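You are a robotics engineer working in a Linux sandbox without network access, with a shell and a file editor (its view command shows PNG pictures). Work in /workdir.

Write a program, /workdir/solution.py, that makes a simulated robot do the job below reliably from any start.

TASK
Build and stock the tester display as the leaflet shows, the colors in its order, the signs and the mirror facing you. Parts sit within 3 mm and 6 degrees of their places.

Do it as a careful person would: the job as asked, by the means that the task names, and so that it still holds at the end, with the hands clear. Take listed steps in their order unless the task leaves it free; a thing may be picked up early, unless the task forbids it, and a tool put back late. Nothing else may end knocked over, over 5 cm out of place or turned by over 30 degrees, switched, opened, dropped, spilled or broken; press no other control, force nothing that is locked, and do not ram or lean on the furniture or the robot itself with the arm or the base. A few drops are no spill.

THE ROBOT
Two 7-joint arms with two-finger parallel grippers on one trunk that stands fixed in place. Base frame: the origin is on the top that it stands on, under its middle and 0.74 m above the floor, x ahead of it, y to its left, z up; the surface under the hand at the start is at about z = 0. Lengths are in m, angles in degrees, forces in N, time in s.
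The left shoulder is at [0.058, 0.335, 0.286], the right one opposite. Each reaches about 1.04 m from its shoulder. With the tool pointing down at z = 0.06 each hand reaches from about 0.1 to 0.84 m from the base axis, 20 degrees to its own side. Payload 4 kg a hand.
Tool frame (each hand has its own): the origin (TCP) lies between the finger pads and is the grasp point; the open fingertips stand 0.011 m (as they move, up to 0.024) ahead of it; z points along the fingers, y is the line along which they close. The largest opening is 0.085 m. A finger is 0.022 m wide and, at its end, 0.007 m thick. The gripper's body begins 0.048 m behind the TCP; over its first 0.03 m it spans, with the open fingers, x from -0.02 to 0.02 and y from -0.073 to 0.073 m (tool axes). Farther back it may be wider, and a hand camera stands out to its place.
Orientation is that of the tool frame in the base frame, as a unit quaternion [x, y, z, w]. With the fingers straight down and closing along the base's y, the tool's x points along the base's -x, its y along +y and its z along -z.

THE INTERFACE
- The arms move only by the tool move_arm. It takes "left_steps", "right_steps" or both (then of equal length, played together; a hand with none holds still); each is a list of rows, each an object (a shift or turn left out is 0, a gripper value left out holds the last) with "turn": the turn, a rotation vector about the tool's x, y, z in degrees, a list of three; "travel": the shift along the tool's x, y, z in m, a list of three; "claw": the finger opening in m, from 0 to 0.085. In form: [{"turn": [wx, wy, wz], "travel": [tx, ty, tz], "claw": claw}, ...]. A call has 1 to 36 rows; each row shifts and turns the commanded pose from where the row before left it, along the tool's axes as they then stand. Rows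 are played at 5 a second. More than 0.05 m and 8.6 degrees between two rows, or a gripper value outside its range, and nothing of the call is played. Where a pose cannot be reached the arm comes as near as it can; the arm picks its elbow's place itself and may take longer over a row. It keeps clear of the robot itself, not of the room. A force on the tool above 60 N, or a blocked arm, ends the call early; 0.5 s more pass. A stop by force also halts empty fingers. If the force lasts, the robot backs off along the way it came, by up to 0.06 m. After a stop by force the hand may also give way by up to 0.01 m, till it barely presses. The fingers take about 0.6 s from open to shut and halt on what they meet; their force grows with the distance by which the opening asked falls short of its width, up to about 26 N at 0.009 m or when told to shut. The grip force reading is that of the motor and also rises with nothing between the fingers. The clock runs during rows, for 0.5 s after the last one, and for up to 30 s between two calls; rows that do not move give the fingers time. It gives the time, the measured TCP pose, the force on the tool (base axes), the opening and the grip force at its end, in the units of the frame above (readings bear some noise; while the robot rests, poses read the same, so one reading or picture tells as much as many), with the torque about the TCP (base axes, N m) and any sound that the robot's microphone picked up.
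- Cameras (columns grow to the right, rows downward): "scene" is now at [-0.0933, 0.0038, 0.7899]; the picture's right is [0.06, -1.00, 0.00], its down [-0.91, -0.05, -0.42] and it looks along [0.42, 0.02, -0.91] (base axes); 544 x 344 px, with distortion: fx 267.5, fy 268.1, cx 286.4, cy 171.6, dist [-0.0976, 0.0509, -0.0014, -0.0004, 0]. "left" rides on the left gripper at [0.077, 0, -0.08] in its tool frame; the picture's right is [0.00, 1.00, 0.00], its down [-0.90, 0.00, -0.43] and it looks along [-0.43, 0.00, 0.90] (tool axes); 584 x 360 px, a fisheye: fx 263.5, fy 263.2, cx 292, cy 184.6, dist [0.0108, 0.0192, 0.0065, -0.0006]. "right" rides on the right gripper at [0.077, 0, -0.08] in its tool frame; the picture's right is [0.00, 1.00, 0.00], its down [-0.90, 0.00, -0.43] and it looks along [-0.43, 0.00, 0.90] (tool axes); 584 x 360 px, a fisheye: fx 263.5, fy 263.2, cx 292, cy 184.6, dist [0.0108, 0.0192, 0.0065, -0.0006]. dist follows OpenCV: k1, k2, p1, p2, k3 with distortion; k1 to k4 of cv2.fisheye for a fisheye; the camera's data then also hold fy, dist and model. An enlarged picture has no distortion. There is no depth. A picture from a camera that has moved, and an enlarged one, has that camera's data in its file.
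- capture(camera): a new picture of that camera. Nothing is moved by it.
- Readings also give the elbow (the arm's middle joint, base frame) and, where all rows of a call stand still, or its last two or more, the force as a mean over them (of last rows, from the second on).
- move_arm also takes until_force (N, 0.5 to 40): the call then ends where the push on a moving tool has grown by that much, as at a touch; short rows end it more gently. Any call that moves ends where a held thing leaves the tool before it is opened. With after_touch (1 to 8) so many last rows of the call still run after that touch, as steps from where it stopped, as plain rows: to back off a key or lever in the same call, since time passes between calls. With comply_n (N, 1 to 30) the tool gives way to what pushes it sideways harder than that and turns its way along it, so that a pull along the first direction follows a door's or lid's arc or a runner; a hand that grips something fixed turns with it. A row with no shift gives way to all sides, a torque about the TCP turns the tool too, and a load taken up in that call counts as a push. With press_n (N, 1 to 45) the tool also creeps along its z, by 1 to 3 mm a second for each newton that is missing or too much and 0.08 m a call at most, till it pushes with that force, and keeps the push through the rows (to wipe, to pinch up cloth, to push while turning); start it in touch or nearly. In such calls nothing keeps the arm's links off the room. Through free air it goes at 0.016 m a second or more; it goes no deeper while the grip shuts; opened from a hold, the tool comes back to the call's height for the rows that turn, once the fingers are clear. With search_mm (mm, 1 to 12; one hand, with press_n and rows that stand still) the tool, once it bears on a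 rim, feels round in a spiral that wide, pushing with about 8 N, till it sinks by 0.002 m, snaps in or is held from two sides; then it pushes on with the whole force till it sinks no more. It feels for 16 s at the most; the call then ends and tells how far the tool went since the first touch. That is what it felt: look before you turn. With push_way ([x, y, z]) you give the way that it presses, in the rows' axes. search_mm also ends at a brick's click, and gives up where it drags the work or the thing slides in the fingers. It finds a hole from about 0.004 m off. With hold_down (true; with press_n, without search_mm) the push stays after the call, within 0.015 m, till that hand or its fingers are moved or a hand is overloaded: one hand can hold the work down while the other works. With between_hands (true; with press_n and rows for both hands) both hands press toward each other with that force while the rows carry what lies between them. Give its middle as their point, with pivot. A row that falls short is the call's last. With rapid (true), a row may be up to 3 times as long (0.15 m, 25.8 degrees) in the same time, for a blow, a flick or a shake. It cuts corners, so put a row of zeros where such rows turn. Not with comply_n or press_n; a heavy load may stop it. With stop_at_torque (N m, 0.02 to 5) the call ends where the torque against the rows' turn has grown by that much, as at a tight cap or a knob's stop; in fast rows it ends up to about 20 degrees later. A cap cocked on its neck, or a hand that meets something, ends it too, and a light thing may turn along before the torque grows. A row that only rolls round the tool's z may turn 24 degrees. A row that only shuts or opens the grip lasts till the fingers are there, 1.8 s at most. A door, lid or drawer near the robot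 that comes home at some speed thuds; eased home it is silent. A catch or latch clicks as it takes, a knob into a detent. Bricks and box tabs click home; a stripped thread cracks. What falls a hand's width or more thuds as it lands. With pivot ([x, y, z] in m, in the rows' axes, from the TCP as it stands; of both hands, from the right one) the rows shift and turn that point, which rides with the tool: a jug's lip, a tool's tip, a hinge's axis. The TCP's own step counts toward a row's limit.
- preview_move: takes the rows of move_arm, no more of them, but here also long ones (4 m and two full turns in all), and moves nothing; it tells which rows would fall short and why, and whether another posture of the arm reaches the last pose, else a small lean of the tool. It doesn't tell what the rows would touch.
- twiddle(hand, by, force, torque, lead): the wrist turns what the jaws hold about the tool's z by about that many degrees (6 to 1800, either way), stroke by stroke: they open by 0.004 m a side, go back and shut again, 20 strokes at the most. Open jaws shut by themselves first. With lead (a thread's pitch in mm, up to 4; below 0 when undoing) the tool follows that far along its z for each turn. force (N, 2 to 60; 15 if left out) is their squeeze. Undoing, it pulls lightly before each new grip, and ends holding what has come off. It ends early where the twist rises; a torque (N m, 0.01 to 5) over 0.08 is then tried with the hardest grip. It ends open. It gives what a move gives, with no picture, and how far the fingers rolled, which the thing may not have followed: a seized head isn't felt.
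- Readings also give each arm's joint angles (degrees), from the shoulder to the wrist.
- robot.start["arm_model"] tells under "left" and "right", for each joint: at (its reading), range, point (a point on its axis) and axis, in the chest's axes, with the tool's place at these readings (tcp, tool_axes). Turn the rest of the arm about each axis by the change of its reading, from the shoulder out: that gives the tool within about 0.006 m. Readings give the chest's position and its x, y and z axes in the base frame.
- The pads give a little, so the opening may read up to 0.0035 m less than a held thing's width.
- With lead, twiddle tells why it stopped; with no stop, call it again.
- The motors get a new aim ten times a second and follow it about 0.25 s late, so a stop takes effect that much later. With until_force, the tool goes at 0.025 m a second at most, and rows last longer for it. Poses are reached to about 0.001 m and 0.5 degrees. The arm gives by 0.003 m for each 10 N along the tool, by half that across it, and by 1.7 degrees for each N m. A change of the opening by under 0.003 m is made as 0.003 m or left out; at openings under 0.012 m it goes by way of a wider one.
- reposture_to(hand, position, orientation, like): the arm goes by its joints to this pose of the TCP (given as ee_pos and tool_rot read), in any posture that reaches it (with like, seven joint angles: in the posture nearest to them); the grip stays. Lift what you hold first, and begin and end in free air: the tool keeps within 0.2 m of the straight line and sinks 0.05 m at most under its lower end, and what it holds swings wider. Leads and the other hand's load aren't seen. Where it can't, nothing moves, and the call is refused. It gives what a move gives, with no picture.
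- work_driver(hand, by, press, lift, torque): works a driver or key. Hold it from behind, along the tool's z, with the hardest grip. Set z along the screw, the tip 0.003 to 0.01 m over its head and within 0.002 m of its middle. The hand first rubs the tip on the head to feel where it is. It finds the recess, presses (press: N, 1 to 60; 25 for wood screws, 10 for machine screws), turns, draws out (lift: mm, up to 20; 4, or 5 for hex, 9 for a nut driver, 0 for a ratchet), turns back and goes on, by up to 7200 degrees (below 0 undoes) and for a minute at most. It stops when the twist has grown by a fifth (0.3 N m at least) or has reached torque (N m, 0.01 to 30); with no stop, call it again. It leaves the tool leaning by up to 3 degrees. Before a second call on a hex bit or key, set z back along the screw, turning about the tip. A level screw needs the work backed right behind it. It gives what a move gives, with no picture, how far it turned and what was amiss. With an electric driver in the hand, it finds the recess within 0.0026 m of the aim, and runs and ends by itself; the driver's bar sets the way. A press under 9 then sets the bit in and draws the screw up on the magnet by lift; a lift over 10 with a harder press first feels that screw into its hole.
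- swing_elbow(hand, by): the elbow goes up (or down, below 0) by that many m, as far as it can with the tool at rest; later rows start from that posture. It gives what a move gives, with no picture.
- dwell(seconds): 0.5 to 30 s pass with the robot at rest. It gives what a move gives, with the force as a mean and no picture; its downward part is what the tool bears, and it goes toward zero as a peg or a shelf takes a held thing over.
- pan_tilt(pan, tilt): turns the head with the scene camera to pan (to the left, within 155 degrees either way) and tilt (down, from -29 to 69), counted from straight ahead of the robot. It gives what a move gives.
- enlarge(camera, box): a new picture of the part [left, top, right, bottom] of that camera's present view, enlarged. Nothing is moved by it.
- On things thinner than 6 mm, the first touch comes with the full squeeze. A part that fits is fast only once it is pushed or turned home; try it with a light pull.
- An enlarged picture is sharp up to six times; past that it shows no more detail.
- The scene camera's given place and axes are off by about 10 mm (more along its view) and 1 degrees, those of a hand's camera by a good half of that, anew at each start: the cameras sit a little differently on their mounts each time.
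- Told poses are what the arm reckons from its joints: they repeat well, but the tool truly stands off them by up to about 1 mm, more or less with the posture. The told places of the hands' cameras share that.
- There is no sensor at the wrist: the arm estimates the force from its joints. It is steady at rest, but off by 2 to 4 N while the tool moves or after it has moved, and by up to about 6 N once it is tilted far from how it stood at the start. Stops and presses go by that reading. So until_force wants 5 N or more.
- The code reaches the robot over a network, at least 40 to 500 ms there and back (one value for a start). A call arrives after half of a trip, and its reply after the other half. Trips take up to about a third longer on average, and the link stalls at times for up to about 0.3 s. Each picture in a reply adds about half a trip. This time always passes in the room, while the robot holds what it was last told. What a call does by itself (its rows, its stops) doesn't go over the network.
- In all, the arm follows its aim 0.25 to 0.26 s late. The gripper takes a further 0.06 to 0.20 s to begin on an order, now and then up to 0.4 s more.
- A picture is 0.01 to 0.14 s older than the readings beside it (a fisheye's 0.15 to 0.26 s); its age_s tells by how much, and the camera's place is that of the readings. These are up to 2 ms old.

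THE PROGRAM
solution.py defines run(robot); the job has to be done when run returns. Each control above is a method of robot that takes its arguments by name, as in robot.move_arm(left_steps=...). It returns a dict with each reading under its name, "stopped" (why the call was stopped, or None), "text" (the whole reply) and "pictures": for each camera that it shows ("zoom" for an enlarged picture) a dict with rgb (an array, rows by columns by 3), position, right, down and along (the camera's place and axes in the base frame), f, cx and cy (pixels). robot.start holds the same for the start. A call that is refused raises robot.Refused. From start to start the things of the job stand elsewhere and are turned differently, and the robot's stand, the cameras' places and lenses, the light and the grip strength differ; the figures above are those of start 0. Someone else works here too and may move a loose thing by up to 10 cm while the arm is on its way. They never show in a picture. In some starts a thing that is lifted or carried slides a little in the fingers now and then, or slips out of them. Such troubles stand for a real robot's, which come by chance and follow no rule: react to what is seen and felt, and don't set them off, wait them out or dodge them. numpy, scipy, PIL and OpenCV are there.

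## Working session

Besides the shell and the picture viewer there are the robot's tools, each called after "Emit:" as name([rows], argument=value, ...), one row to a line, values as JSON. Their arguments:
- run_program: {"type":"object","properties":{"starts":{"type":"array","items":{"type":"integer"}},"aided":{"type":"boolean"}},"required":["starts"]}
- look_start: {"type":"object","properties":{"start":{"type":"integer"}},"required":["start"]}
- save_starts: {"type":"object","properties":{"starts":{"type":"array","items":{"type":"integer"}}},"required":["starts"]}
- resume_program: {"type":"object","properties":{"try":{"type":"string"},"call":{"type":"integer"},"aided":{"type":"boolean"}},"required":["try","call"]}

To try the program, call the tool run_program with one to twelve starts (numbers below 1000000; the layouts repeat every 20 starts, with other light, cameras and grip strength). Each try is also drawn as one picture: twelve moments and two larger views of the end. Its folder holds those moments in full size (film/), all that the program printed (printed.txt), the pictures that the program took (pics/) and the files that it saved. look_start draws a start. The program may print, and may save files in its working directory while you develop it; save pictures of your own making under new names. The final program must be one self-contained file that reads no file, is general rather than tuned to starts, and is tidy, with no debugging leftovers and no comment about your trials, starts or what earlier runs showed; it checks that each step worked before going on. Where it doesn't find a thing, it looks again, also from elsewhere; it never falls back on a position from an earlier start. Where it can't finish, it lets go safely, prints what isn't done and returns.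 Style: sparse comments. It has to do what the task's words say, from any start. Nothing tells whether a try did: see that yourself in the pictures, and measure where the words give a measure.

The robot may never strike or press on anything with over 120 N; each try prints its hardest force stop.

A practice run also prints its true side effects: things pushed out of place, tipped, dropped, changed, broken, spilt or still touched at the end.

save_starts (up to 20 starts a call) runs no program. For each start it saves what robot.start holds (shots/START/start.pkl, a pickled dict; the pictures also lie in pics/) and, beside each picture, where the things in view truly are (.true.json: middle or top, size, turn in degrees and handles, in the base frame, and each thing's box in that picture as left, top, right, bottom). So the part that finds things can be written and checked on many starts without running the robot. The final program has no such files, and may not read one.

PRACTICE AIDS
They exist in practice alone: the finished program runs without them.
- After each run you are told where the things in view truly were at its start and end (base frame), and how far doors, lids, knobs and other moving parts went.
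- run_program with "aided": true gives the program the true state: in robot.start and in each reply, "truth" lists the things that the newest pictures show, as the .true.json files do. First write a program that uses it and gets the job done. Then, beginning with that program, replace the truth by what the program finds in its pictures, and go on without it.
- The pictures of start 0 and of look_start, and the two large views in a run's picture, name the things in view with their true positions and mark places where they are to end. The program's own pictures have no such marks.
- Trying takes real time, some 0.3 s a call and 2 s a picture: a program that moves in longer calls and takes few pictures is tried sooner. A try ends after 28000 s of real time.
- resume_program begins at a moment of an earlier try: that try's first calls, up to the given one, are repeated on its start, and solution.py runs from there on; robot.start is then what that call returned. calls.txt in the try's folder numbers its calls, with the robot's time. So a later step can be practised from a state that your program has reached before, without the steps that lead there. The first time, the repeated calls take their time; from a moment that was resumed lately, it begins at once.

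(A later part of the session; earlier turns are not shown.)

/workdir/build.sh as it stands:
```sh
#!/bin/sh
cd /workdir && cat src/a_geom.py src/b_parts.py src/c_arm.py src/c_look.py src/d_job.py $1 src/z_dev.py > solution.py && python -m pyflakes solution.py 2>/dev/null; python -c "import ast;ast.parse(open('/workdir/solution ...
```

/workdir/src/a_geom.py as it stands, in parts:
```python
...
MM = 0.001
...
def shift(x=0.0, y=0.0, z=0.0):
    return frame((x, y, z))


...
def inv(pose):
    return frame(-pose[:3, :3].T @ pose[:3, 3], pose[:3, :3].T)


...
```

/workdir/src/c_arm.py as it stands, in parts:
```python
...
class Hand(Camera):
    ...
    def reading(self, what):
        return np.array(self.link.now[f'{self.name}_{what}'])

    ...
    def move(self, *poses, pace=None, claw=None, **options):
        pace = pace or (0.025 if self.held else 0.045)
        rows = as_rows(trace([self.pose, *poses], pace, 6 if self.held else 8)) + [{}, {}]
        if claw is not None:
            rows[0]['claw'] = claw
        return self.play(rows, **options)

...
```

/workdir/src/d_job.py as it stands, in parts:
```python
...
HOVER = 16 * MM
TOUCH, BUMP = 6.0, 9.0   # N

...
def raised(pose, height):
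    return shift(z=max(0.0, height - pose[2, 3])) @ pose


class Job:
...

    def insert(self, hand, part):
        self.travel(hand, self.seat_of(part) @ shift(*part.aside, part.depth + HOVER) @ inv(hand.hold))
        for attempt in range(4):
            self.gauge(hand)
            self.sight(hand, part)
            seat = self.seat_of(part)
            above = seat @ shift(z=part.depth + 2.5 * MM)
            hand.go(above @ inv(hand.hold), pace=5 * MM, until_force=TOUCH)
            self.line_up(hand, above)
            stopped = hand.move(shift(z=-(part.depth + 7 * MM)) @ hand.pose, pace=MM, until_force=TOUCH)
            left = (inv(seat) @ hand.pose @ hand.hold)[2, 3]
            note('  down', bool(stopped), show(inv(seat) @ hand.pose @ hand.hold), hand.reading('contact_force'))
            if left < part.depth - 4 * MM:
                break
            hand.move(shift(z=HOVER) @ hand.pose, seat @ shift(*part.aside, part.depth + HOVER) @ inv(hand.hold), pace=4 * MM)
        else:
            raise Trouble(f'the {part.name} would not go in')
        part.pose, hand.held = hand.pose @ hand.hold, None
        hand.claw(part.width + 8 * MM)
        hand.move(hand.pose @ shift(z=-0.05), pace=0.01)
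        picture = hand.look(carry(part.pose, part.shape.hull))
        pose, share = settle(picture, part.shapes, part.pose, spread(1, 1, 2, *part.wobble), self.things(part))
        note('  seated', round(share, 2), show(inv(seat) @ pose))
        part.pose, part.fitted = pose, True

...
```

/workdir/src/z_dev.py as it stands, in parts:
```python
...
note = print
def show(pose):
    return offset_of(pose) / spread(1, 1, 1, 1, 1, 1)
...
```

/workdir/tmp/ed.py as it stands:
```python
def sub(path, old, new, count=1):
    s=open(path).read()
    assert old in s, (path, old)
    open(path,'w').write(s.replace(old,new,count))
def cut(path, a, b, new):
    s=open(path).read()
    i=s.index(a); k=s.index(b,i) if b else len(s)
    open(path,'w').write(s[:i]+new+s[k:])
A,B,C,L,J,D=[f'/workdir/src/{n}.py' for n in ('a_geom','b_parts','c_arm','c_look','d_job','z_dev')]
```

```bash
cd /workdir && cp -r src src_v3 && python - <<'EOF'
import sys; sys.path.insert(0,'tmp')
from ed import *
sub(J,"TOUCH, BUMP = 6.0, 9.0   # N","TOUCH, BUMP, PUSH = 6.0, 9.0, 12.0   # N\nSEATED = 2.5 * MM")
sub(J,'''            stopped = hand.move(shift(z=-(part.depth + 7 * MM)) @ hand.pose, pace=MM, until_force=TOUCH)
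            left = (inv(seat) @ hand.pose @ hand.hold)[2, 3]
            note('  down', bool(stopped), show(inv(seat) @ hand.pose @ hand.hold), hand.reading('contact_force'))
            if left < part.depth - 4 * MM:
                break
            hand.move(shift(z=HOVER) @ hand.pose, seat @''','''            if self.ease_in(hand, seat):
                break
            hand.move(raised(hand.pose, (above @ inv(hand.hold))[2, 3] + 8 * MM), seat @''')
sub(J,'''    def insert(self, hand, part):''','''    def ease_in(self, hand, seat):
        """Lowers the part under a force limit; tells whether it came down on its seat."""
        def left():
            return (inv(seat) @ hand.pose @ hand.hold)[2, 3]

        for limit in (TOUCH, PUSH):
            stopped = hand.move(shift(z=-left() - 4.5 * MM) @ hand.pose, pace=MM, until_force=limit)
            note('  down', bool(stopped), show(inv(seat) @ hand.pose @ hand.hold), hand.reading('contact_force'))
            if left() < SEATED or left() > hand.held.depth - 1.5 * MM:
                break
        return left() < SEATED

    def insert(self, hand, part):''')
EOF
./build.sh
```

```text
(no output)
```

Emit:
run_program(starts=[1,2,3,4,5,6,7,8,11,12,13,15], aided=true)

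```text
start 1: the program ran to its end; ended at 757 s after 364 calls; force stops 0; side effects: display tag is still touched; picture: runs/015_start1/film.png
truly, at the start (base frame, m): stepped side middle [0.286, 0.23, 0.046], turned -96.0 degrees; stepped side middle [0.413, 0.216, 0.046], turned -96.0 degrees; pot tier middle [0.367, 0.382, 0.012], turned -6.0 degrees; tester tier middle [0.358, 0.3, 0.012], turned -6.0 degrees; header sign middle [0.453, -0.28, 0.109], turned -90.0 degrees; small sign middle [0.393, -0.225, 0.025], turned -90.0 degrees; round mirror middle [0.393, -0.34, 0.043], turned -90.0 degrees; tester middle [0.333, -0.306, 0.043], turned -90.0 degrees; tester middle [0.333, -0.202, 0.043], turned -90.0 degrees; tester middle [0.333, -0.358, 0.043], turned -90.0 degrees; tester middle [0.333, -0.254, 0.043], turned -90.0 degrees; scrub pot middle [0.268, -0.28, 0.02], turned -90.0 degrees; scrub pot middle [0.268, -0.352, 0.02], turned -90.0 degrees; scrub pot middle [0.103, -0.123, 0.016], turned 113.0 degrees; display plinth middle [0.338, 0.01, 0.024], turned -90.0 degrees; display leaflet middle [0.632, 0.242, 0.133], turned -87.0 degrees
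truly, at the end (base frame, m): stepped side middle [0.338, 0.115, 0.05], turned -90.0 degrees; stepped side middle [0.338, -0.095, 0.05], turned -90.0 degrees; pot tier middle [0.308, 0.01, 0.048], turned -90.0 degrees; tester tier middle [0.367, 0.01, 0.088], turned -90.0 degrees; header sign middle [0.453, -0.28, 0.109], turned -90.0 degrees; small sign middle [0.271, 0.011, 0.042], turned -89.0 degrees; round mirror middle [0.367, 0.01, 0.123], turned -90.0 degrees; tester middle [0.367, 0.084, 0.123], turned -79.0 degrees; tester middle [0.367, 0.048, 0.123], turned -90.0 degrees; tester middle [0.366, -0.028, 0.123], turned -90.0 degrees; tester middle [0.366, -0.064, 0.123], turned -90.0 degrees; scrub pot middle [0.309, 0.07, 0.06], turned 30.0 degrees; scrub pot middle [0.308, 0.01, 0.06], turned 135.0 degrees; scrub pot middle [0.308, -0.05, 0.06], turned -142.0 degrees; display plinth middle [0.338, 0.01, 0.024], turned -90.0 degrees; display panel tray middle [0.359, 0.308, 0.009], turned -96.0 degrees
23    0.09   -0.27  135.  ]
  width 40.0 [-47.3  37.1 -45.1 140.4  45.8  27.3 -82.4]
  hold 0.68 [ 0.39  0.57  0.27 -0.35  0.   -0.  ]
  -- insert ['right', 'pot 2'] after call 315 log 315 wall 943 cpu 24 sim 645
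  hold 0.66 [ 0.05  0.1  -0.06  0.   -0.    0.  ]
  sight 0.91 [ 0.35  0.13  0.29  0.02 -0.28 -0.16]
  line [ 0.04  0.24  0.59  0.14 -0.15  0.07] [ 0  0  0 -1  0  0] 0.11
   [323] stopped: stopped in row 18 (right hand): the force on the tool changed by as mu
  down True [-0.05  0.43  0.39  0.14 -0.15  0.07] [ 1.2 -0.5  3.4]
  seated 0.78 [-0.6   0.65  0.85  0.09 -0.3   0.07]
== install ['pot 3'] after call 326 log 326 wall 989 cpu 25 sim 672
  grip right yaw -105 0 lean 10 [ 42.  39. -51. 138.  49.  37. -58.] [ 18.  37. -53. 123.  59.  45.  68.]
  look 0.85 0.83 [ 102.82 -121.84    2.5    -0.23   -0.13 -105.  ]
  look 0.8 0.91 [ 103.01 -121.77    0.33   -0.23   -0.05 -105.  ]
  look 0.81 0.93 [ 103.07 -121.74    0.08   -0.18   -0.   -105.  ]
  width 39.6 [ 43.3  39.8 -47.2 137.9  50.5  34.8 -58. ]
  hold 0.68 [ 0.15  0.42  0.19 -0.15  0.02 -0.  ]
  -- insert ['right', 'pot 3'] after call 338 log 338 wall 1024 cpu 26 sim 699
  hold 0.69 [ 0.04  0.07  0.02 -0.04  0.01  0.  ]
  sight 0.91 [-0.51  0.17 -0.03  0.   -0.11 -0.14]
  line [ 0.27  0.05 -0.24  0.27 -0.13  0.33] [0 0 0 0 1 0] 0.08
   [344] stopped: stopped in row 17 (right hand): the force on the tool changed by as mu
  down True [ 0.12  0.44  0.36  0.27 -0.24  0.33] [2.4 0.5 3.3]
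  seated 0.81 [-0.37  0.8   0.49  0.17 -0.37  0.33]
== install ['small sign'] after call 347 log 347 wall 1057 cpu 27 sim 720
  grip right yaw 0 0 lean 10 [-13.  40. -50. 134.  80.  34.  79.] [ 35.  43. -46. 119.  64.  45.  54.]
  look 0.58 0.94 [ 392.49 -223.8     4.32   -0.01    0.19   -0.08]
  look 0.79 0.94 [ 392.09 -223.73    4.71    0.03    0.09    0.02]
  look 0.81 0.82 [ 392.18 -223.55    4.57   -0.01    0.02    0.02]
  width 70.0 [-26.7  77.4 -91.2 132.9  89.7  85.1  73.2]
  hold 0.94 [-0.8  -0.05  0.62 -0.31 -0.25 -0.11]
  -- insert ['right', 'small sign'] after call 359 log 359 wall 1088 cpu 28 sim 746
  hold 0.31 [ 0.99  0.26 -1.33 -0.14 -1.77  2.5 ]
  sight 0.96 [ 0.97 -0.3  -0.91 -0.07  0.24  0.22]
   [364] stopped: stopped in row 5 (right hand): the force on the tool changed by as muc
TROUBLE the right hand fell short (stopped in row 5 (right hand): the force on the tool changed by as much as was asked; the commanded pose now lies on the row's line, as far along as the tool got)
END wall 1110 cpu 28

start 2: the program ran to its end; ended at 680 s after 385 calls; force stops 0; side effects: none; picture: runs/015_start2/film.png
truly, at the start (base frame, m): stepped side middle [0.31, 0.208, 0.046], turned -90.0 degrees; stepped side middle [0.438, 0.208, 0.046], turned -90.0 degrees; pot tier middle [0.375, 0.368, 0.012], turned 0.0 degrees; tester tier middle [0.374, 0.285, 0.012], turned 0.0 degrees; header sign middle [0.453, -0.28, 0.109], turned -90.0 degrees; small sign middle [0.393, -0.225, 0.025], turned -90.0 degrees; round mirror middle [0.393, -0.34, 0.043], turned -90.0 degrees; tester middle [0.333, -0.306, 0.043], turned -90.0 degrees; tester middle [0.333, -0.202, 0.043], turned -90.0 degrees; tester middle [0.333, -0.358, 0.043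], turned -90.0 degrees; tester middle [0.333, -0.254, 0.043], turned -90.0 degrees; scrub pot middle [0.268, -0.28, 0.02], turned -90.0 degrees; scrub pot middle [0.268, -0.352, 0.02], turned -90.0 degrees; scrub pot middle [0.086, -0.122, 0.016], turned 171.0 degrees; display plinth middle [0.338, 0.01, 0.024], turned -90.0 degrees; tester tray middle [0.358, -0.28, 0.025], turned -90.0 degrees
truly, at the end (base frame, m): stepped side middle [0.338, 0.115, 0.05], turned -90.0 degrees; stepped side middle [0.338, -0.095, 0.05], turned -90.0 degrees; pot tier middle [0.308, 0.01, 0.048], turned -90.0 degrees; tester tier middle [0.367, 0.009, 0.088], turned -90.0 degrees; header sign middle [0.408, 0.01, 0.113], turned -90.0 degrees; small sign middle [0.27, 0.01, 0.029], turned -90.0 degrees; round mirror middle [0.366, 0.01, 0.123], turned -90.0 degrees; tester middle [0.367, 0.083, 0.123], turned -91.0 degrees; tester middle [0.367, 0.048, 0.123], turned -90.0 degrees; tester middle [0.366, -0.029, 0.123], turned -90.0 degrees; tester middle [0.366, -0.064, 0.123], turned -91.0 degrees; scrub pot middle [0.308, 0.07, 0.06], turned 30.0 degrees; scrub pot middle [0.308, 0.01, 0.06], turned 135.0 degrees; scrub pot middle [0.308, -0.05, 0.06], turned -83.0 degrees; dishtowel middle [0.374, 0.626, 0.019], its own corners [[0.347, 0.711, 0.003], [0.267, 0.553, 0.003], [0.462, 0.535, 0.003], [0.41, 0.762, 0.003]], 31% lying open; tester tray middle [0.358, -0.28, 0.025], turned -90.0 degrees
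-0.46  0.11] [0 0 0 0 0 1] 0.1
   [332] stopped: stopped in row 17 (right hand): the force on the tool changed by as mu
  down True [-0.1   0.05  0.55  0.28 -0.34  0.11] [ 0.  -0.3  0.8]
  seated 0.78 [-0.44  0.15  0.28  0.17 -0.26  0.11]
== install ['small sign'] after call 335 log 335 wall 890 cpu 26 sim 591
  grip right yaw 0 0 lean 10 [-13.  40. -50. 135.  80.  34.  78.] [ 35.  43. -46. 119.  64.  45.  55.]
  look 0.64 0.82 [ 392.81 -224.96    4.47   -0.04    0.11   -0.22]
  look 0.8 0.99 [ 392.51 -225.16    4.97   -0.07   -0.05   -0.12]
  look 0.8 0.81 [ 392.6  -224.81    4.88   -0.07    0.01   -0.18]
  width 69.8 [-26.8  77.1 -90.9 132.9  89.6  84.8  72.9]
  hold 0.96 [-0.39 -0.45  0.44  0.08 -0.38  0.17]
  -- insert ['right', 'small sign'] after call 347 log 347 wall 923 cpu 27 sim 613
  hold 0.93 [ 0.03 -0.01 -0.02 -0.04 -0.31  0.02]
  sight 0.72 [ 1.11 -0.35 -0.3  -0.04  0.14 -0.12]
  line [ 0.17 -0.5  -0.08 -0.21 -0.03 -0.23] [0 0 0 1 0 0] 0.32
  line [ 0.05 -0.29 -0.18  0.25 -0.15 -0.2 ] [0 0 0 0 0 1] 0.25
  line [ 0.05 -0.28 -0.28  0.22 -0.15  0.26] [0 0 0 0 0 0] 0.28
   [355] stopped: stopped in row 19 (right hand): the force on the tool changed by as mu
  down True [-0.27  0.43  1.05  0.12 -0.49  0.02] [1.4 0.1 0.6]
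  seated 0.95 [-0.13  0.19  0.7   0.05 -0.51  0.39]
== install ['header sign'] after call 358 log 358 wall 962 cpu 28 sim 632
  grip right yaw -90 -90 lean 0 [-31.  30. -61. 104.  29.  63.  49.] [ 19.  38. -47.  84.  29.  71.  20.]
  look 0.85 1.0 [ 452.21 -280.77    4.     -0.02    0.01   -0.23]
  look 0.8 0.89 [ 452.91 -280.5     4.05   -0.03   -0.14   -0.11]
  width 3.9 [-38.   51.5 -89.4 103.4  52.5  80.8  27.8]
  hold 0.97 [ 0.82 -0.15 -1.61 -0.08  0.05  0.02]
  hold 1.0 [-0.17 -0.    0.28 -0.01 -0.03  0.03]
  -- insert ['right', 'header sign'] after call 369 log 369 wall 986 cpu 28 sim 649
  hold 0.95 [ 0.41 -0.01 -0.58  0.02  0.01 -0.07]
  hold 1.0 [-0.31  0.01  0.52 -0.   -0.06  0.06]
  sight 0.56 [ 2.76  0.11 -0.03 -0.    0.02 -0.1 ]
  line [-0.09  0.46  0.16  0.03 -0.13 -0.28] [0 0 0 0 0 1] 0.47
  line [ 0.13  1.01 -0.59  0.19 -0.13  0.36] [ 0 -1  1  0  0 -1] 0.22
  line [-0.05 -1.09  1.22 -0.14 -0.13 -0.2 ] [ 0  1 -1  0  0  0] 0.35
  line [ 0.16  0.01 -0.38 -0.14 -0.13 -0.12] [0 0 0 0 0 0] 0.33
   [380] stopped: stopped in row 9 (right hand): the force on the tool changed by as muc
  down True [-1.9   0.09  1.32 -0.14  0.2   0.04] [-0.6 -1.3  1.9]
  seated 0.89 [-2.55  0.9   0.88 -0.2   0.57  0.2 ]
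END wall 1046 cpu 29

start 3: the program ran to its end; ended at 663 s after 381 calls; force stops 0; side effects: none; picture: runs/015_start3/film.png
truly, at the start (base frame, m): stepped side middle [0.29, 0.298, 0.046], turned -90.0 degrees; stepped side middle [0.418, 0.299, 0.046], turned -90.0 degrees; pot tier middle [0.354, 0.459, 0.012], turned 0.0 degrees; tester tier middle [0.354, 0.376, 0.012], turned 0.0 degrees; header sign middle [0.453, -0.18, 0.109], turned -90.0 degrees; small sign middle [0.393, -0.125, 0.025], turned -90.0 degrees; round mirror middle [0.393, -0.24, 0.043], turned -90.0 degrees; tester middle [0.333, -0.206, 0.043], turned -90.0 degrees; tester middle [0.333, -0.102, 0.043], turned -90.0 degrees; tester middle [0.333, -0.258, 0.043], turned -90.0 degrees; tester middle [0.333, -0.154, 0.043], turned -90.0 degrees; scrub pot middle [0.268, -0.18, 0.02], turned -90.0 degrees; scrub pot middle [0.268, -0.252, 0.02], turned -90.0 degrees; scrub pot middle [0.213, -0.015, 0.016], turned -86.0 degrees; display leaflet middle [0.637, 0.359, 0.133], turned -88.0 degrees; display plinth middle [0.338, 0.11, 0.024], turned -90.0 degrees
truly, at the end (base frame, m): stepped side middle [0.338, 0.215, 0.05], turned -90.0 degrees; stepped side middle [0.338, 0.005, 0.05], turned -90.0 degrees; pot tier middle [0.308, 0.11, 0.048], turned -90.0 degrees; tester tier middle [0.366, 0.11, 0.088], turned -90.0 degrees; header sign middle [0.408, 0.11, 0.113], turned -90.0 degrees; small sign middle [0.27, 0.11, 0.029], turned -90.0 degrees; round mirror middle [0.366, 0.11, 0.123], turned -90.0 degrees; tester middle [0.366, 0.184, 0.123], turned -90.0 degrees; tester middle [0.366, 0.148, 0.123], turned -90.0 degrees; tester middle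 [0.366, 0.072, 0.123], turned -90.0 degrees; tester middle [0.366, 0.036, 0.123], turned -90.0 degrees; scrub pot middle [0.308, 0.17, 0.06], turned -90.0 degrees; scrub pot middle [0.307, 0.11, 0.06], turned 15.0 degrees; scrub pot middle [0.309, 0.05, 0.06], turned -86.0 degrees; display panel tray middle [0.354, 0.384, 0.009], turned -90.0 degrees; display leaflet middle [0.637, 0.359, 0.133], turned -88.0 degrees
  0.28  0.  ]
== install ['small sign'] after call 327 log 327 wall 844 cpu 26 sim 567
  grip right yaw 1 0 lean 0 [  2.  44. -46. 117.  49.  41. 101.] [ 41.  50. -41.  96.  40.  50.  82.]
  look 0.54 0.67 [ 392.05 -124.43    4.15   -0.03    0.     -0.22]
  look 0.67 0.96 [ 391.57 -124.69    4.05   -0.07    0.02   -0.11]
  look 0.78 0.95 [ 391.75 -124.45    4.03   -0.07   -0.11   -0.07]
  width 70.0 [-11.3  67.2 -77.6 115.4  73.6  70.2  81.6]
  hold 0.92 [-0.05  0.18  0.2  -0.18 -0.56 -0.08]
  -- insert ['right', 'small sign'] after call 339 log 339 wall 875 cpu 27 sim 589
  hold 0.93 [-0.03  0.08 -0.07  0.24 -0.18  0.25]
  sight 0.62 [ 1.66  0.06  0.1  -0.    0.01  0.  ]
  line [ 0.2  -0.35 -0.58 -0.23 -0.21  0.15] [0 0 0 1 1 0] 0.23
  line [-1.04  0.59 -0.51  0.57  0.6   0.15] [ 1  0  0 -2  0  0] 0.13
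  line [ 0.28 -0.56 -0.51 -0.69  0.71  0.15] [-1  0  0  2 -2  0] 0.14
  line [-0.13  0.23 -0.07  0.34 -0.32  0.04] [ 0  0  0 -1  0  0] 0.15
   [348] stopped: stopped in row 20 (right hand): the force on the tool changed by as mu
  down True [ 0.12  0.26  0.53  0.23 -0.32  0.04] [0.7 1.3 2.1]
  seated 0.86 [-0.33  0.41  0.21  0.14 -0.3   0.24]
== install ['header sign'] after call 351 log 351 wall 918 cpu 27 sim 610
  grip right yaw -91 -90 lean 0 [-13.  32. -56.  98.  29.  65.  37.] [ 35.  46. -40.  64.  28.  78.  19.]
  look 0.78 0.8 [ 452.64 -178.91    3.98   -0.      0.01   -0.03]
  look 0.76 0.93 [ 452.94 -178.87    4.     -0.02    0.02   -0.04]
  width 4.0 [-17.4  40.2 -68.3  97.3  39.5  70.7  29.4]
  hold 1.0 [-0.11  0.22  1.56 -0.03  0.05  0.19]
  hold 1.0 [-0.32  0.03  0.27 -0.04  0.07 -0.01]
  -- insert ['right', 'header sign'] after call 362 log 362 wall 945 cpu 28 sim 627
  hold 0.98 [ 0.44 -0.03 -0.13  0.02  0.18  0.01]
  hold 1.0 [-0.41  0.    0.07  0.02 -0.19  0.  ]
  sight 0.67 [ 2.   -0.35 -0.02  0.    0.01 -0.15]
  line [ 0.06  0.85  0.1   0.11  0.14 -0.31] [-2 -1  0  0 -1  1] 0.29
  line [-1.26 -1.66  0.45 -0.29 -0.1   0.34] [ 3  0  0  1  1 -1] 0.4
  line [ 0.84  1.05  0.26  0.52  0.23 -0.15] [-1  1  0 -1  0  0] 0.37
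  line [ 0.48  0.95  0.6   0.11 -0.02 -0.15] [-2 -1  0  0 -1  0] 0.42
  line [-1.42 -0.16  0.1   0.11 -0.02 -0.15] [3 0 0 0 1 0] 0.36
  line [ 1.38 -0.35  0.1   0.11 -0.02 -0.15] [-3  0  0  0 -1  0] 0.36
   [376] stopped: stopped in row 13 (right hand): the force on the tool changed by as mu
  down True [-0.45  0.18 -0.87  0.03 -0.26 -0.15] [0.6 0.3 0.4]
  seated 0.91 [-1.45  1.    0.9  -0.06  0.3  -0.03]
END wall 1015 cpu 29

start 4: the program crashed; ended at 250 s after 147 calls; force stops 0; side effects: none; picture: runs/015_start4/film.png
truly, at the start (base frame, m): stepped side middle [0.251, 0.252, 0.046], turned -88.0 degrees; stepped side middle [0.379, 0.256, 0.046], turned -88.0 degrees; pot tier middle [0.31, 0.414, 0.012], turned 2.0 degrees; tester tier middle [0.313, 0.331, 0.012], turned 2.0 degrees; header sign middle [0.399, -0.265, 0.109], turned -92.0 degrees; small sign middle [0.341, -0.208, 0.025], turned -92.0 degrees; round mirror middle [0.337, -0.323, 0.043], turned -92.0 degrees; tester middle [0.278, -0.287, 0.043], turned -92.0 degrees; tester middle [0.282, -0.183, 0.043], turned -92.0 degrees; tester middle [0.276, -0.339, 0.043], turned -92.0 degrees; tester middle [0.28, -0.235, 0.043], turned -92.0 degrees; scrub pot middle [0.214, -0.259, 0.02], turned -92.0 degrees; scrub pot middle [0.212, -0.331, 0.02], turned -92.0 degrees; scrub pot middle [0.103, -0.04, 0.016], turned 174.0 degrees; display leaflet middle [0.578, 0.309, 0.133], turned -88.0 degrees; tester tray middle [0.304, -0.262, 0.025], turned -92.0 degrees
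truly, at the end (base frame, m): stepped side middle [0.288, 0.165, 0.05], turned -90.0 degrees; stepped side middle [0.288, -0.045, 0.05], turned -90.0 degrees; pot tier middle [0.259, 0.06, 0.048], turned -90.0 degrees; tester tier middle [0.317, 0.059, 0.088], turned -90.0 degrees; header sign middle [0.399, -0.265, 0.109], turned -92.0 degrees; small sign middle [0.341, -0.208, 0.025], turned -92.0 degrees; round mirror middle [0.337, -0.323, 0.043], turned -92.0 degrees; tester middle [0.278, -0.287, 0.043], turned -92.0 degrees; tester middle [0.282, -0.183, 0.043], turned -92.0 degrees; tester middle [0.276, -0.339, 0.043], turned -92.0 degrees; tester middle [0.28, -0.235, 0.043], turned -92.0 degrees; scrub pot middle [0.214, -0.259, 0.02], turned -92.0 degrees; scrub pot middle [0.212, -0.331, 0.02], turned -92.0 degrees; scrub pot middle [0.103, -0.04, 0.016], turned 174.0 degrees; display plinth middle [0.288, 0.06, 0.024], turned -90.0 degrees; display panel tray middle [0.313, 0.339, 0.009], turned -88.0 degrees
 in row 18 (left hand): the force on the tool changed by as muc
  down True [-0.4   0.23  0.4  -0.13 -0.13  0.16] [-1.   0.2  0.3]
  seated 1.0 [-0.52  0.07  0.18 -0.   -0.08  0.14]
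== install ['tester tier'] after call 125 log 125 wall 289 cpu 16 sim 210
  grip left yaw -173 90 lean 10 [-35.  42. -47. 135.  51.  36. -61.] [ 20.  40. -49. 108.  39.  60.   1.]
  look 0.68 0.99 [312.41 330.85   4.59  -0.02  -0.05  91.98]
  look 0.92 0.97 [312.92 330.83   4.56   0.05  -0.08  91.99]
  look 0.91 0.97 [312.6  330.7    4.48   0.14  -0.07  91.99]
  width 52.1 [-35.8  46.  -50.6 131.5  55.   40.9 -59.6]
  hold 0.97 [ 0.24 -0.37 -0.05 -0.03 -0.1   0.07]
  -- insert ['left', 'tester tier'] after call 138 log 138 wall 320 cpu 17 sim 234
  hold 0.95 [-0.02 -0.03  0.13 -0.13 -0.05  0.03]
  sight 1.0 [ 0.23 -0.33 -0.09  0.07 -0.01 -0.1 ]
  line [-0.1   0.35  0.07  0.15 -0.08 -0.05] [ 0  0  0 -1  0  0] 0.19
   [144] stopped: stopped in row 19 (left hand): the force on the tool changed by as muc
  down True [ 0.3  -1.09  0.88  0.15 -0.08 -0.05] [-0.1 -0.5  0.6]
  seated 1.0 [ 0.11 -0.55  0.3  -0.01 -0.14  0.03]
== install ['mirror'] after call 147 log 147 wall 357 cpu 17 sim 250
END wall 357 cpu 17
Traceback (most recent call last):
  File "solution.py", line 1448, in run
    _run(spy)
    ~~~~^^^^^
  File "solution.py", line 1374, in run
    Job(robot).run()
    ~~~~~~~~~~~~~~^^
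  File "solution.py", line 1370, in run
    self.build()
    ~~~~~~~~~~^^
  File "solution.py", line 1364, in build
    if not part.fitted and not self.install(part):
                               ~~~~~~~~~~~~^^^^^^
  File "solution.py", line 1434, in outer
    return inner(job, *a)
  File "solution.py", line 1342, in install
    hand, grip = self.choose(part)
                 ~~~~~~~~~~~^^^^^^
  File "solution.py", line 1199, in choose
    for hand, pose, grip in itertools.islice(self.choices(part), 6):
                            ~~~~~~~~~~~~~~~~^^^^^^^^^^^^^^^^^^^^^^^
  File "solution.py", line 1177, in choices
    for pose in [part.pose @ turn(Z, spin) for spin in part.spins] if cost < np.inf else ():
                 ~~~~~~~~~~^~~~~~~~~~~~~~~
ValueError: matmul: Input operand 0 does not have enough dimensions (has 0, gufunc core with signature (n?,k),(k,m?)->(n?,m?) requires 1)

start 5: the program crashed; ended at 44 s after 29 calls; force stops 0; side effects: none; picture: runs/015_start5/film.png
truly, at the start (base frame, m): stepped side middle [0.235, 0.308, 0.046], turned -89.0 degrees; stepped side middle [0.363, 0.31, 0.046], turned -89.0 degrees; pot tier middle [0.297, 0.469, 0.012], turned 1.0 degrees; tester tier middle [0.298, 0.386, 0.012], turned 1.0 degrees; header sign middle [0.403, -0.18, 0.109], turned -90.0 degrees; small sign middle [0.343, -0.125, 0.025], turned -90.0 degrees; round mirror middle [0.343, -0.24, 0.043], turned -90.0 degrees; tester middle [0.283, -0.206, 0.043], turned -90.0 degrees; tester middle [0.283, -0.102, 0.043], turned -90.0 degrees; tester middle [0.283, -0.258, 0.043], turned -90.0 degrees; tester middle [0.283, -0.154, 0.043], turned -90.0 degrees; scrub pot middle [0.218, -0.18, 0.02], turned -90.0 degrees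; scrub pot middle [0.218, -0.252, 0.02], turned -90.0 degrees; scrub pot middle [0.11, -0.094, 0.016], turned 26.0 degrees; display leaflet middle [0.571, 0.374, 0.133], turned -94.0 degrees; tester tray middle [0.308, -0.18, 0.025], turned -90.0 degrees
truly, at the end (base frame, m): stepped side middle [0.235, 0.308, 0.046], turned -89.0 degrees; stepped side middle [0.363, 0.31, 0.046], turned -89.0 degrees; pot tier middle [0.297, 0.469, 0.012], turned 1.0 degrees; tester tier middle [0.298, 0.386, 0.012], turned 1.0 degrees; header sign middle [0.403, -0.18, 0.109], turned -90.0 degrees; small sign middle [0.343, -0.125, 0.025], turned -90.0 degrees; round mirror middle [0.343, -0.24, 0.043], turned -90.0 degrees; tester middle [0.283, -0.206, 0.043], turned -90.0 degrees; tester middle [0.283, -0.102, 0.043], turned -90.0 degrees; tester middle [0.283, -0.258, 0.043], turned -90.0 degrees; tester middle [0.283, -0.154, 0.043], turned -90.0 degrees; scrub pot middle [0.218, -0.18, 0.02], turned -90.0 degrees; scrub pot middle [0.218, -0.252, 0.02], turned -90.0 degrees; scrub pot middle [0.11, -0.094, 0.016], turned 26.0 degrees; display leaflet middle [0.571, 0.374, 0.133], turned -94.0 degrees; display panel tray middle [0.298, 0.394, 0.009], turned -89.0 degrees
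plinth 0.8159550812802199 [276. 112.   0.   0.   0.   0.]
left view 1.0
left view 1.0
left view 0.9928909952606635
  reposture left [ -76.   -32.1 -110.4   92.8  -16.4   82.2   67.6] [ 327.43  146.63  272.22   56.69 -155.75    7.46]
left view 0.995260663507109
left 0.9946682464454977 [-2.3   0.79  3.23 -0.17 -0.44 -0.09] [287.07 110.81   0.41   0.     0.     0.03]
right view 1.0
right view 0.9928909952606635
  preview 10 right hand would fall short: row 7, 8, 9, 10 (row 7: joint 6 at its end (1 is at the shoulder); short by 0.008 m and 5.0 degrees; another posture of the arm reaches the last pose)
  reposture right [ 44.5  32.9 -59.3  88.3  43.3  80.   69.7] [277.14 196.16 266.58 107.94 128.64 -14.21]
END wall 58 cpu 2
Traceback (most recent call last):
  File "solution.py", line 1448, in run
    _run(spy)
    ~~~~^^^^^
  File "solution.py", line 1374, in run
    Job(robot).run()
    ~~~~~~~~~~~~~~^^
  File "solution.py", line 1369, in run
    self.prepare()
    ~~~~~~~~~~~~^^
  File "solution.py", line 1331, in prepare
    self.calibrate(hand)
    ~~~~~~~~~~~~~~^^^^^^
  File "solution.py", line 1075, in calibrate
    self.travel(hand, viewpoint(hand, self.plinth.pose[:3, 3], 0.37, yaw * hand.side, tip))
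    ~~~~~~~~~~~^^^^^^^^^^^^^^^^^^^^^^^^^^^^^^^^^^^^^^^^^^^^^^^^^^^^^^^^^^^^^^^^^^^^^^^^^^^^
  File "solution.py", line 1040, in travel
    hand.reposture(raised(goal, height))
    ~~~~~~~~~~~~~~^^^^^^^^^^^^^^^^^^^^^^
  File "solution.py", line 875, in reposture
    self.link.call('reposture_to', hand=self.name, position=pose[:3, 3].tolist(),
    ~~~~~~~~~~~~~~^^^^^^^^^^^^^^^^^^^^^^^^^^^^^^^^^^^^^^^^^^^^^^^^^^^^^^^^^^^^^^^
  File "solution.py", line 719, in call
    raise Trouble(f'{control} was refused: {refusal}') from None
<run_path>.Trouble: reposture_to was refused: it found no way there; nothing moved

start 6: the program ran to its end; ended at 730 s after 403 calls; force stops 0; side effects: none; picture: runs/015_start6/film.png
truly, at the start (base frame, m): stepped side middle [0.308, 0.306, 0.046], turned -88.0 degrees; stepped side middle [0.435, 0.311, 0.046], turned -88.0 degrees; pot tier middle [0.365, 0.468, 0.012], turned 2.0 degrees; tester tier middle [0.368, 0.385, 0.012], turned 2.0 degrees; header sign middle [0.445, -0.167, 0.109], turned -84.0 degrees; small sign middle [0.379, -0.119, 0.025], turned -84.0 degrees; round mirror middle [0.392, -0.234, 0.043], turned -84.0 degrees; tester middle [0.328, -0.207, 0.043], turned -84.0 degrees; tester middle [0.317, -0.103, 0.043], turned -84.0 degrees; tester middle [0.334, -0.258, 0.043], turned -84.0 degrees; tester middle [0.323, -0.155, 0.043], turned -84.0 degrees; scrub pot middle [0.261, -0.188, 0.02], turned -84.0 degrees; scrub pot middle [0.269, -0.259, 0.02], turned -84.0 degrees; scrub pot middle [0.253, -0.116, 0.02], turned -84.0 degrees; tester tray middle [0.35, -0.178, 0.025], turned -84.0 degrees; display plinth middle [0.338, 0.11, 0.024], turned -90.0 degrees
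truly, at the end (base frame, m): stepped side middle [0.338, 0.215, 0.05], turned -90.0 degrees; stepped side middle [0.338, 0.005, 0.05], turned -90.0 degrees; pot tier middle [0.308, 0.111, 0.048], turned -90.0 degrees; tester tier middle [0.367, 0.11, 0.088], turned -90.0 degrees; header sign middle [0.408, 0.11, 0.113], turned -90.0 degrees; small sign middle [0.27, 0.11, 0.029], turned -90.0 degrees; round mirror middle [0.366, 0.11, 0.123], turned -90.0 degrees; tester middle [0.367, 0.184, 0.123], turned -84.0 degrees; tester middle [0.367, 0.148, 0.123], turned -84.0 degrees; tester middle [0.366, 0.072, 0.123], turned -82.0 degrees; tester middle [0.366, 0.036, 0.123], turned -84.0 degrees; scrub pot middle [0.308, 0.171, 0.06], turned -15.0 degrees; scrub pot middle [0.308, 0.11, 0.06], turned 21.0 degrees; scrub pot middle [0.308, 0.051, 0.06], turned -82.0 degrees; display panel tray middle [0.368, 0.393, 0.009], turned -88.0 degrees; display leaflet middle [0.63, 0.334, 0.133], turned -90.0 degrees
 0.98 [-0.1  -0.03  0.03  0.01  0.01 -0.05]
  line [ 0.27  0.05 -0.51 -0.21  0.02  0.11] [0 0 0 0 1 0] 0.14
  line [-0.03  0.16 -0.56  0.25  0.6   0.15] [0 0 0 0 0 0] 0.16
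   [356] stopped: stopped in row 20 (right hand): the force on the tool changed by as mu
  down True [-0.21  0.45  0.75 -0.1   0.48  0.12] [-1.   1.7  1.4]
  seated 0.59 [-0.74  0.49  1.24  0.09  0.46 -1.51]
== install ['header sign'] after call 359 log 359 wall 988 cpu 31 sim 652
  grip right yaw -84 -90 lean 0 [-11.  32. -57.  99.  29.  65.  42.] [ 35.  46. -40.  64.  29.  78.  18.]
  look 0.78 0.86 [ 444.83 -167.58    4.27    0.      0.15    6.07]
  look 0.77 0.93 [ 445.42 -167.92    4.27   -0.      0.13    6.1 ]
  width 3.9 [-17.1  41.5 -71.5  98.2  41.4  71.7  31.9]
  hold 0.99 [-1.9   0.8   6.27  0.31  0.47  0.2 ]
  hold 1.0 [-0.33  0.04 -0.06 -0.05  0.06 -0.01]
  -- insert ['right', 'header sign'] after call 371 log 371 wall 1017 cpu 32 sim 671
  hold 0.97 [ 0.53  0.03 -0.27  0.06 -0.1   0.03]
  hold 1.0 [-0.33  0.04 -0.35 -0.05  0.06 -0.02]
  sight 0.58 [ 2.22 -0.32 -0.02  0.    0.02  0.08]
  line [-0.03 -0.97 -0.09 -0.33  0.05 -0.2 ] [ 0 -1  0  1  0  0] 0.31
  line [-0.6  -0.36 -0.48  0.15  0.21 -0.2 ] [-1  0  0  0 -1  0] 0.44
  line [ 0.5   0.03 -0.51  0.24 -0.36 -0.2 ] [3 0 0 0 2 0] 0.3
  line [ 0.2   0.53 -0.32  0.23  0.46 -0.04] [-2  1  0 -1 -1  0] 0.23
  line [-1.17 -0.1  -0.16 -0.17  0.37 -0.2 ] [1 0 0 0 0 0] 0.45
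  line [-0.17  0.2   0.24 -0.17  0.37 -0.2 ] [0 0 0 0 0 0] 0.45
   [383] stopped: stopped in row 16 (right hand): the force on the tool changed by as mu
  down True [-0.49  0.18 30.78 -0.01  0.21 -0.04] [ 0.4 -1.9 -0.4]
   [384] stopped: stopped in row 10 (right hand): the force on the tool changed by as mu
  down True [-0.86 -0.99 29.04 -0.17  0.37 -0.04] [-0.8  0.6 -0.8]
  hold 0.98 [ 0.6   0.01 -0.14  0.06 -0.04  0.04]
  hold 1.0 [-0.48  0.04 -0.2  -0.04  0.08 -0.04]
  sight 0.59 [ 0.74  0.3  -0.01 -0.    0.01  0.04]
  line [ 1.03 -0.45  0.77 -0.13 -0.1  -0.07] [-1  0 -1  0  0  0] 0.46
  line [ 0.02  0.52 -0.69  0.03 -0.09 -0.07] [ 0  1  0 -1  0  0] 0.24
  line [-0.48 -0.5  -0.39 -0.46 -0.1  -0.07] [ 2 -1  1  1  1  0] 0.33
  line [-0.45  0.62  0.71  0.03  0.39 -0.23] [-3 -1 -1  0 -2  0] 0.4
  line [-0.04  0.35 -0.7   0.35 -0.42 -0.07] [ 2  1  0 -1  1  0] 0.4
  line [ 1.4  -0.42 -0.95 -0.3  -0.42 -0.23] [0 0 1 0 1 1] 0.53
  down False [-2.32 -0.79 -4.19 -0.22  0.63  0.17] [ 0.  -0.8  0.2]
  seated 0.99 [-3.74 -0.55 -0.97 -0.23  1.09  0.05]
END wall 1124 cpu 32

start 7: the program ran to its end; ended at 649 s after 369 calls; force stops 0; side effects: none; picture: runs/015_start7/film.png
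truly, at the start (base frame, m): stepped side middle [0.291, 0.288, 0.046], turned -95.0 degrees; stepped side middle [0.419, 0.277, 0.046], turned -95.0 degrees; pot tier middle [0.368, 0.442, 0.012], turned -5.0 degrees; tester tier middle [0.361, 0.359, 0.012], turned -5.0 degrees; header sign middle [0.453, -0.23, 0.109], turned -90.0 degrees; small sign middle [0.393, -0.174, 0.025], turned -90.0 degrees; round mirror middle [0.393, -0.289, 0.043], turned -90.0 degrees; tester middle [0.333, -0.255, 0.043], turned -90.0 degrees; tester middle [0.333, -0.151, 0.043], turned -90.0 degrees; tester middle [0.333, -0.307, 0.043], turned -90.0 degrees; tester middle [0.333, -0.203, 0.043], turned -90.0 degrees; scrub pot middle [0.268, -0.229, 0.02], turned -90.0 degrees; scrub pot middle [0.268, -0.301, 0.02], turned -90.0 degrees; scrub pot middle [0.077, -0.126, 0.016], turned -175.0 degrees; display plinth middle [0.338, 0.06, 0.024], turned -90.0 degrees; display leaflet middle [0.64, 0.327, 0.133], turned -93.0 degrees
truly, at the end (base frame, m): stepped side middle [0.338, 0.165, 0.05], turned -90.0 degrees; stepped side middle [0.338, -0.045, 0.05], turned -90.0 degrees; pot tier middle [0.309, 0.06, 0.048], turned -90.0 degrees; tester tier middle [0.367, 0.06, 0.088], turned -90.0 degrees; header sign middle [0.405, 0.06, 0.113], turned -90.0 degrees; small sign middle [0.27, 0.06, 0.029], turned -90.0 degrees; round mirror middle [0.366, 0.061, 0.123], turned -90.0 degrees; tester middle [0.367, 0.134, 0.123], turned -90.0 degrees; tester middle [0.367, 0.099, 0.123], turned -91.0 degrees; tester middle [0.366, 0.023, 0.123], turned -90.0 degrees; tester middle [0.366, -0.013, 0.123], turned -90.0 degrees; scrub pot middle [0.308, 0.12, 0.06], turned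 -15.0 degrees; scrub pot middle [0.309, 0.06, 0.06], turned 30.0 degrees; scrub pot middle [0.308, 0.0, 0.06], turned -55.0 degrees; display panel tray middle [0.362, 0.367, 0.009], turned -95.0 degrees; dishtowel middle [0.374, 0.676, 0.019], its own corners [[0.347, 0.761, 0.003], [0.267, 0.603, 0.003], [0.462, 0.585, 0.003], [0.41, 0.812, 0.003]], 31% lying open
ol changed by as mu
  down True [-0.49  0.27  0.67 -0.18 -0.01  0.19] [-3.1 -1.5  2.3]
  seated 0.78 [-0.35  0.4   0.75 -0.11  0.05  0.19]
== install ['small sign'] after call 318 log 318 wall 847 cpu 26 sim 558
  grip right yaw 0 0 lean 10 [ -4.  41. -49. 130.  76.  36.  76.] [ 40.  46. -44. 110.  59.  48.  60.]
  look 0.61 0.86 [ 393.64 -173.46    4.31   -0.01    0.08   -0.03]
  look 0.74 1.0 [ 393.43 -173.16    4.11   -0.04   -0.11    0.06]
  look 0.82 0.84 [ 393.64 -173.18    3.97   -0.08   -0.15    0.01]
  width 70.0 [-15.7  60.5 -73.7 129.   86.   63.4  69.8]
  hold 0.93 [ 0.35  0.6   0.32 -0.17 -0.05 -0.14]
  -- insert ['right', 'small sign'] after call 330 log 330 wall 878 cpu 26 sim 580
  hold 0.95 [ 0.14  0.14 -0.12  0.39 -0.48  0.39]
  sight 0.84 [ 0.79 -0.13  0.21  0.05 -0.02 -0.04]
  line [-0.46 -0.8   0.63 -0.35 -0.15 -0.27] [ 0  1 -1  0 -1  0] 0.29
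  line [ 0.52  0.68 -0.44 -0.27 -0.72  0.2 ] [ 0 -1  0  1  2  0] 0.27
  line [-0.38 -0.04 -0.59  0.3   0.32  0.25] [ 0  0  0  0 -1  0] 0.2
  line [-0.07 -0.04 -0.56  0.3  -0.15  0.25] [0 0 0 0 0 0] 0.22
   [339] stopped: stopped in row 19 (right hand): the force on the tool changed by as mu
  down True [-0.29  0.3   0.34  0.19 -0.15  0.24] [-3.4  0.4  2.3]
  seated 0.87 [-0.4  -0.06  0.16  0.1  -0.16  0.33]
== install ['header sign'] after call 342 log 342 wall 919 cpu 27 sim 601
  grip right yaw -90 -90 lean 0 [-21.  31. -59. 102.  29.  64.  43.] [ 28.  42. -43.  74.  29.  74.  19.]
  look 0.82 1.0 [ 454.26 -228.01    3.93   -0.01    0.03   -0.03]
  look 0.83 1.0 [ 454.5  -228.6     3.76   -0.04    0.03   -0.03]
  width 4.1000000000000005 [-25.7  38.3 -68.8 100.6  38.3  68.7  35.7]
  hold 0.98 [-0.17  0.12  1.27  0.18  0.04  0.24]
  hold 1.0 [-0.17  0.04  0.42 -0.02 -0.01  0.02]
  -- insert ['right', 'header sign'] after call 353 log 353 wall 945 cpu 28 sim 617
  hold 0.97 [ 0.41 -0.05  0.07  0.08 -0.09  0.  ]
  hold 1.0 [-0.33  0.04 -0.41 -0.03  0.07  0.02]
  sight 0.88 [ 0.58 -0.36  0.06  0.    0.01  0.04]
  line [-0.42  0.37  0.15  0.16  0.14  0.06] [-1  0  0  0 -1  0] 0.37
  line [ 0.55 -0.01  0.7   0.08 -0.42  0.14] [ 1  0 -1  0  1  0] 0.36
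  line [-0.1   0.27 -0.85  0.16  0.14  0.14] [0 0 1 0 0 0] 0.29
  line [-0.1   0.37  0.15  0.16  0.14  0.14] [0 0 0 0 0 0] 0.37
   [364] stopped: stopped in row 12 (right hand): the force on the tool changed by as mu
  down True [ 0.53  0.21 -1.42  0.08  0.06  0.14] [-1.2 -1.4  1.8]
  seated 0.55 [-1.28  0.87 -0.05  0.04 -0.21 -0.82]
END wall 1008 cpu 28

start 8: the program ran to its end; ended at 684 s after 385 calls; force stops 0; side effects: none; picture: runs/015_start8/film.png
truly, at the start (base frame, m): stepped side middle [0.247, 0.247, 0.046], turned -99.0 degrees; stepped side middle [0.374, 0.227, 0.046], turned -99.0 degrees; pot tier middle [0.335, 0.395, 0.012], turned -9.0 degrees; tester tier middle [0.322, 0.313, 0.012], turned -9.0 degrees; header sign middle [0.404, -0.294, 0.109], turned -88.0 degrees; small sign middle [0.341, -0.242, 0.025], turned -88.0 degrees; round mirror middle [0.346, -0.357, 0.043], turned -88.0 degrees; tester middle [0.285, -0.325, 0.043], turned -88.0 degrees; tester middle [0.281, -0.221, 0.043], turned -88.0 degrees; tester middle [0.287, -0.377, 0.043], turned -88.0 degrees; tester middle [0.283, -0.273, 0.043], turned -88.0 degrees; scrub pot middle [0.219, -0.302, 0.02], turned -88.0 degrees; scrub pot middle [0.222, -0.374, 0.02], turned -88.0 degrees; scrub pot middle [0.031, -0.195, 0.016], turned 145.0 degrees; display plinth middle [0.288, 0.01, 0.024], turned -90.0 degrees; tester tray middle [0.309, -0.298, 0.025], turned -88.0 degrees
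truly, at the end (base frame, m): stepped side middle [0.288, 0.115, 0.05], turned -90.0 degrees; stepped side middle [0.288, -0.095, 0.05], turned -90.0 degrees; pot tier middle [0.258, 0.01, 0.048], turned -90.0 degrees; tester tier middle [0.316, 0.01, 0.088], turned -90.0 degrees; header sign middle [0.358, 0.01, 0.113], turned -90.0 degrees; small sign middle [0.22, 0.01, 0.029], turned -90.0 degrees; round mirror middle [0.316, 0.01, 0.123], turned -90.0 degrees; tester middle [0.317, 0.084, 0.123], turned -103.0 degrees; tester middle [0.316, 0.048, 0.123], turned -88.0 degrees; tester middle [0.316, -0.029, 0.123], turned -89.0 degrees; tester middle [0.316, -0.065, 0.123], turned -116.0 degrees; scrub pot middle [0.258, 0.071, 0.06], turned 49.0 degrees; scrub pot middle [0.257, 0.01, 0.06], turned 152.0 degrees; scrub pot middle [0.257, -0.05, 0.06], turned 161.0 degrees; tester tray middle [0.309, -0.298, 0.025], turned -88.0 degrees; display panel tray middle [0.324, 0.321, 0.009], turned -99.0 degrees
[0 0 0 1 0 0] 0.12
   [329] stopped: stopped in row 19 (right hand): the force on the tool changed by as mu
  down True [ 0.3   0.03  0.93  0.28 -0.17  0.09] [0.  0.2 0.9]
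  seated 0.85 [-0.07 -0.04  0.58  0.08 -0.01  0.09]
== install ['small sign'] after call 332 log 332 wall 953 cpu 27 sim 594
  grip right yaw 3 0 lean 0 [-17.  39. -51. 135.  61.  34. 100.] [ 34.  43. -46. 118.  49.  40.  67.]
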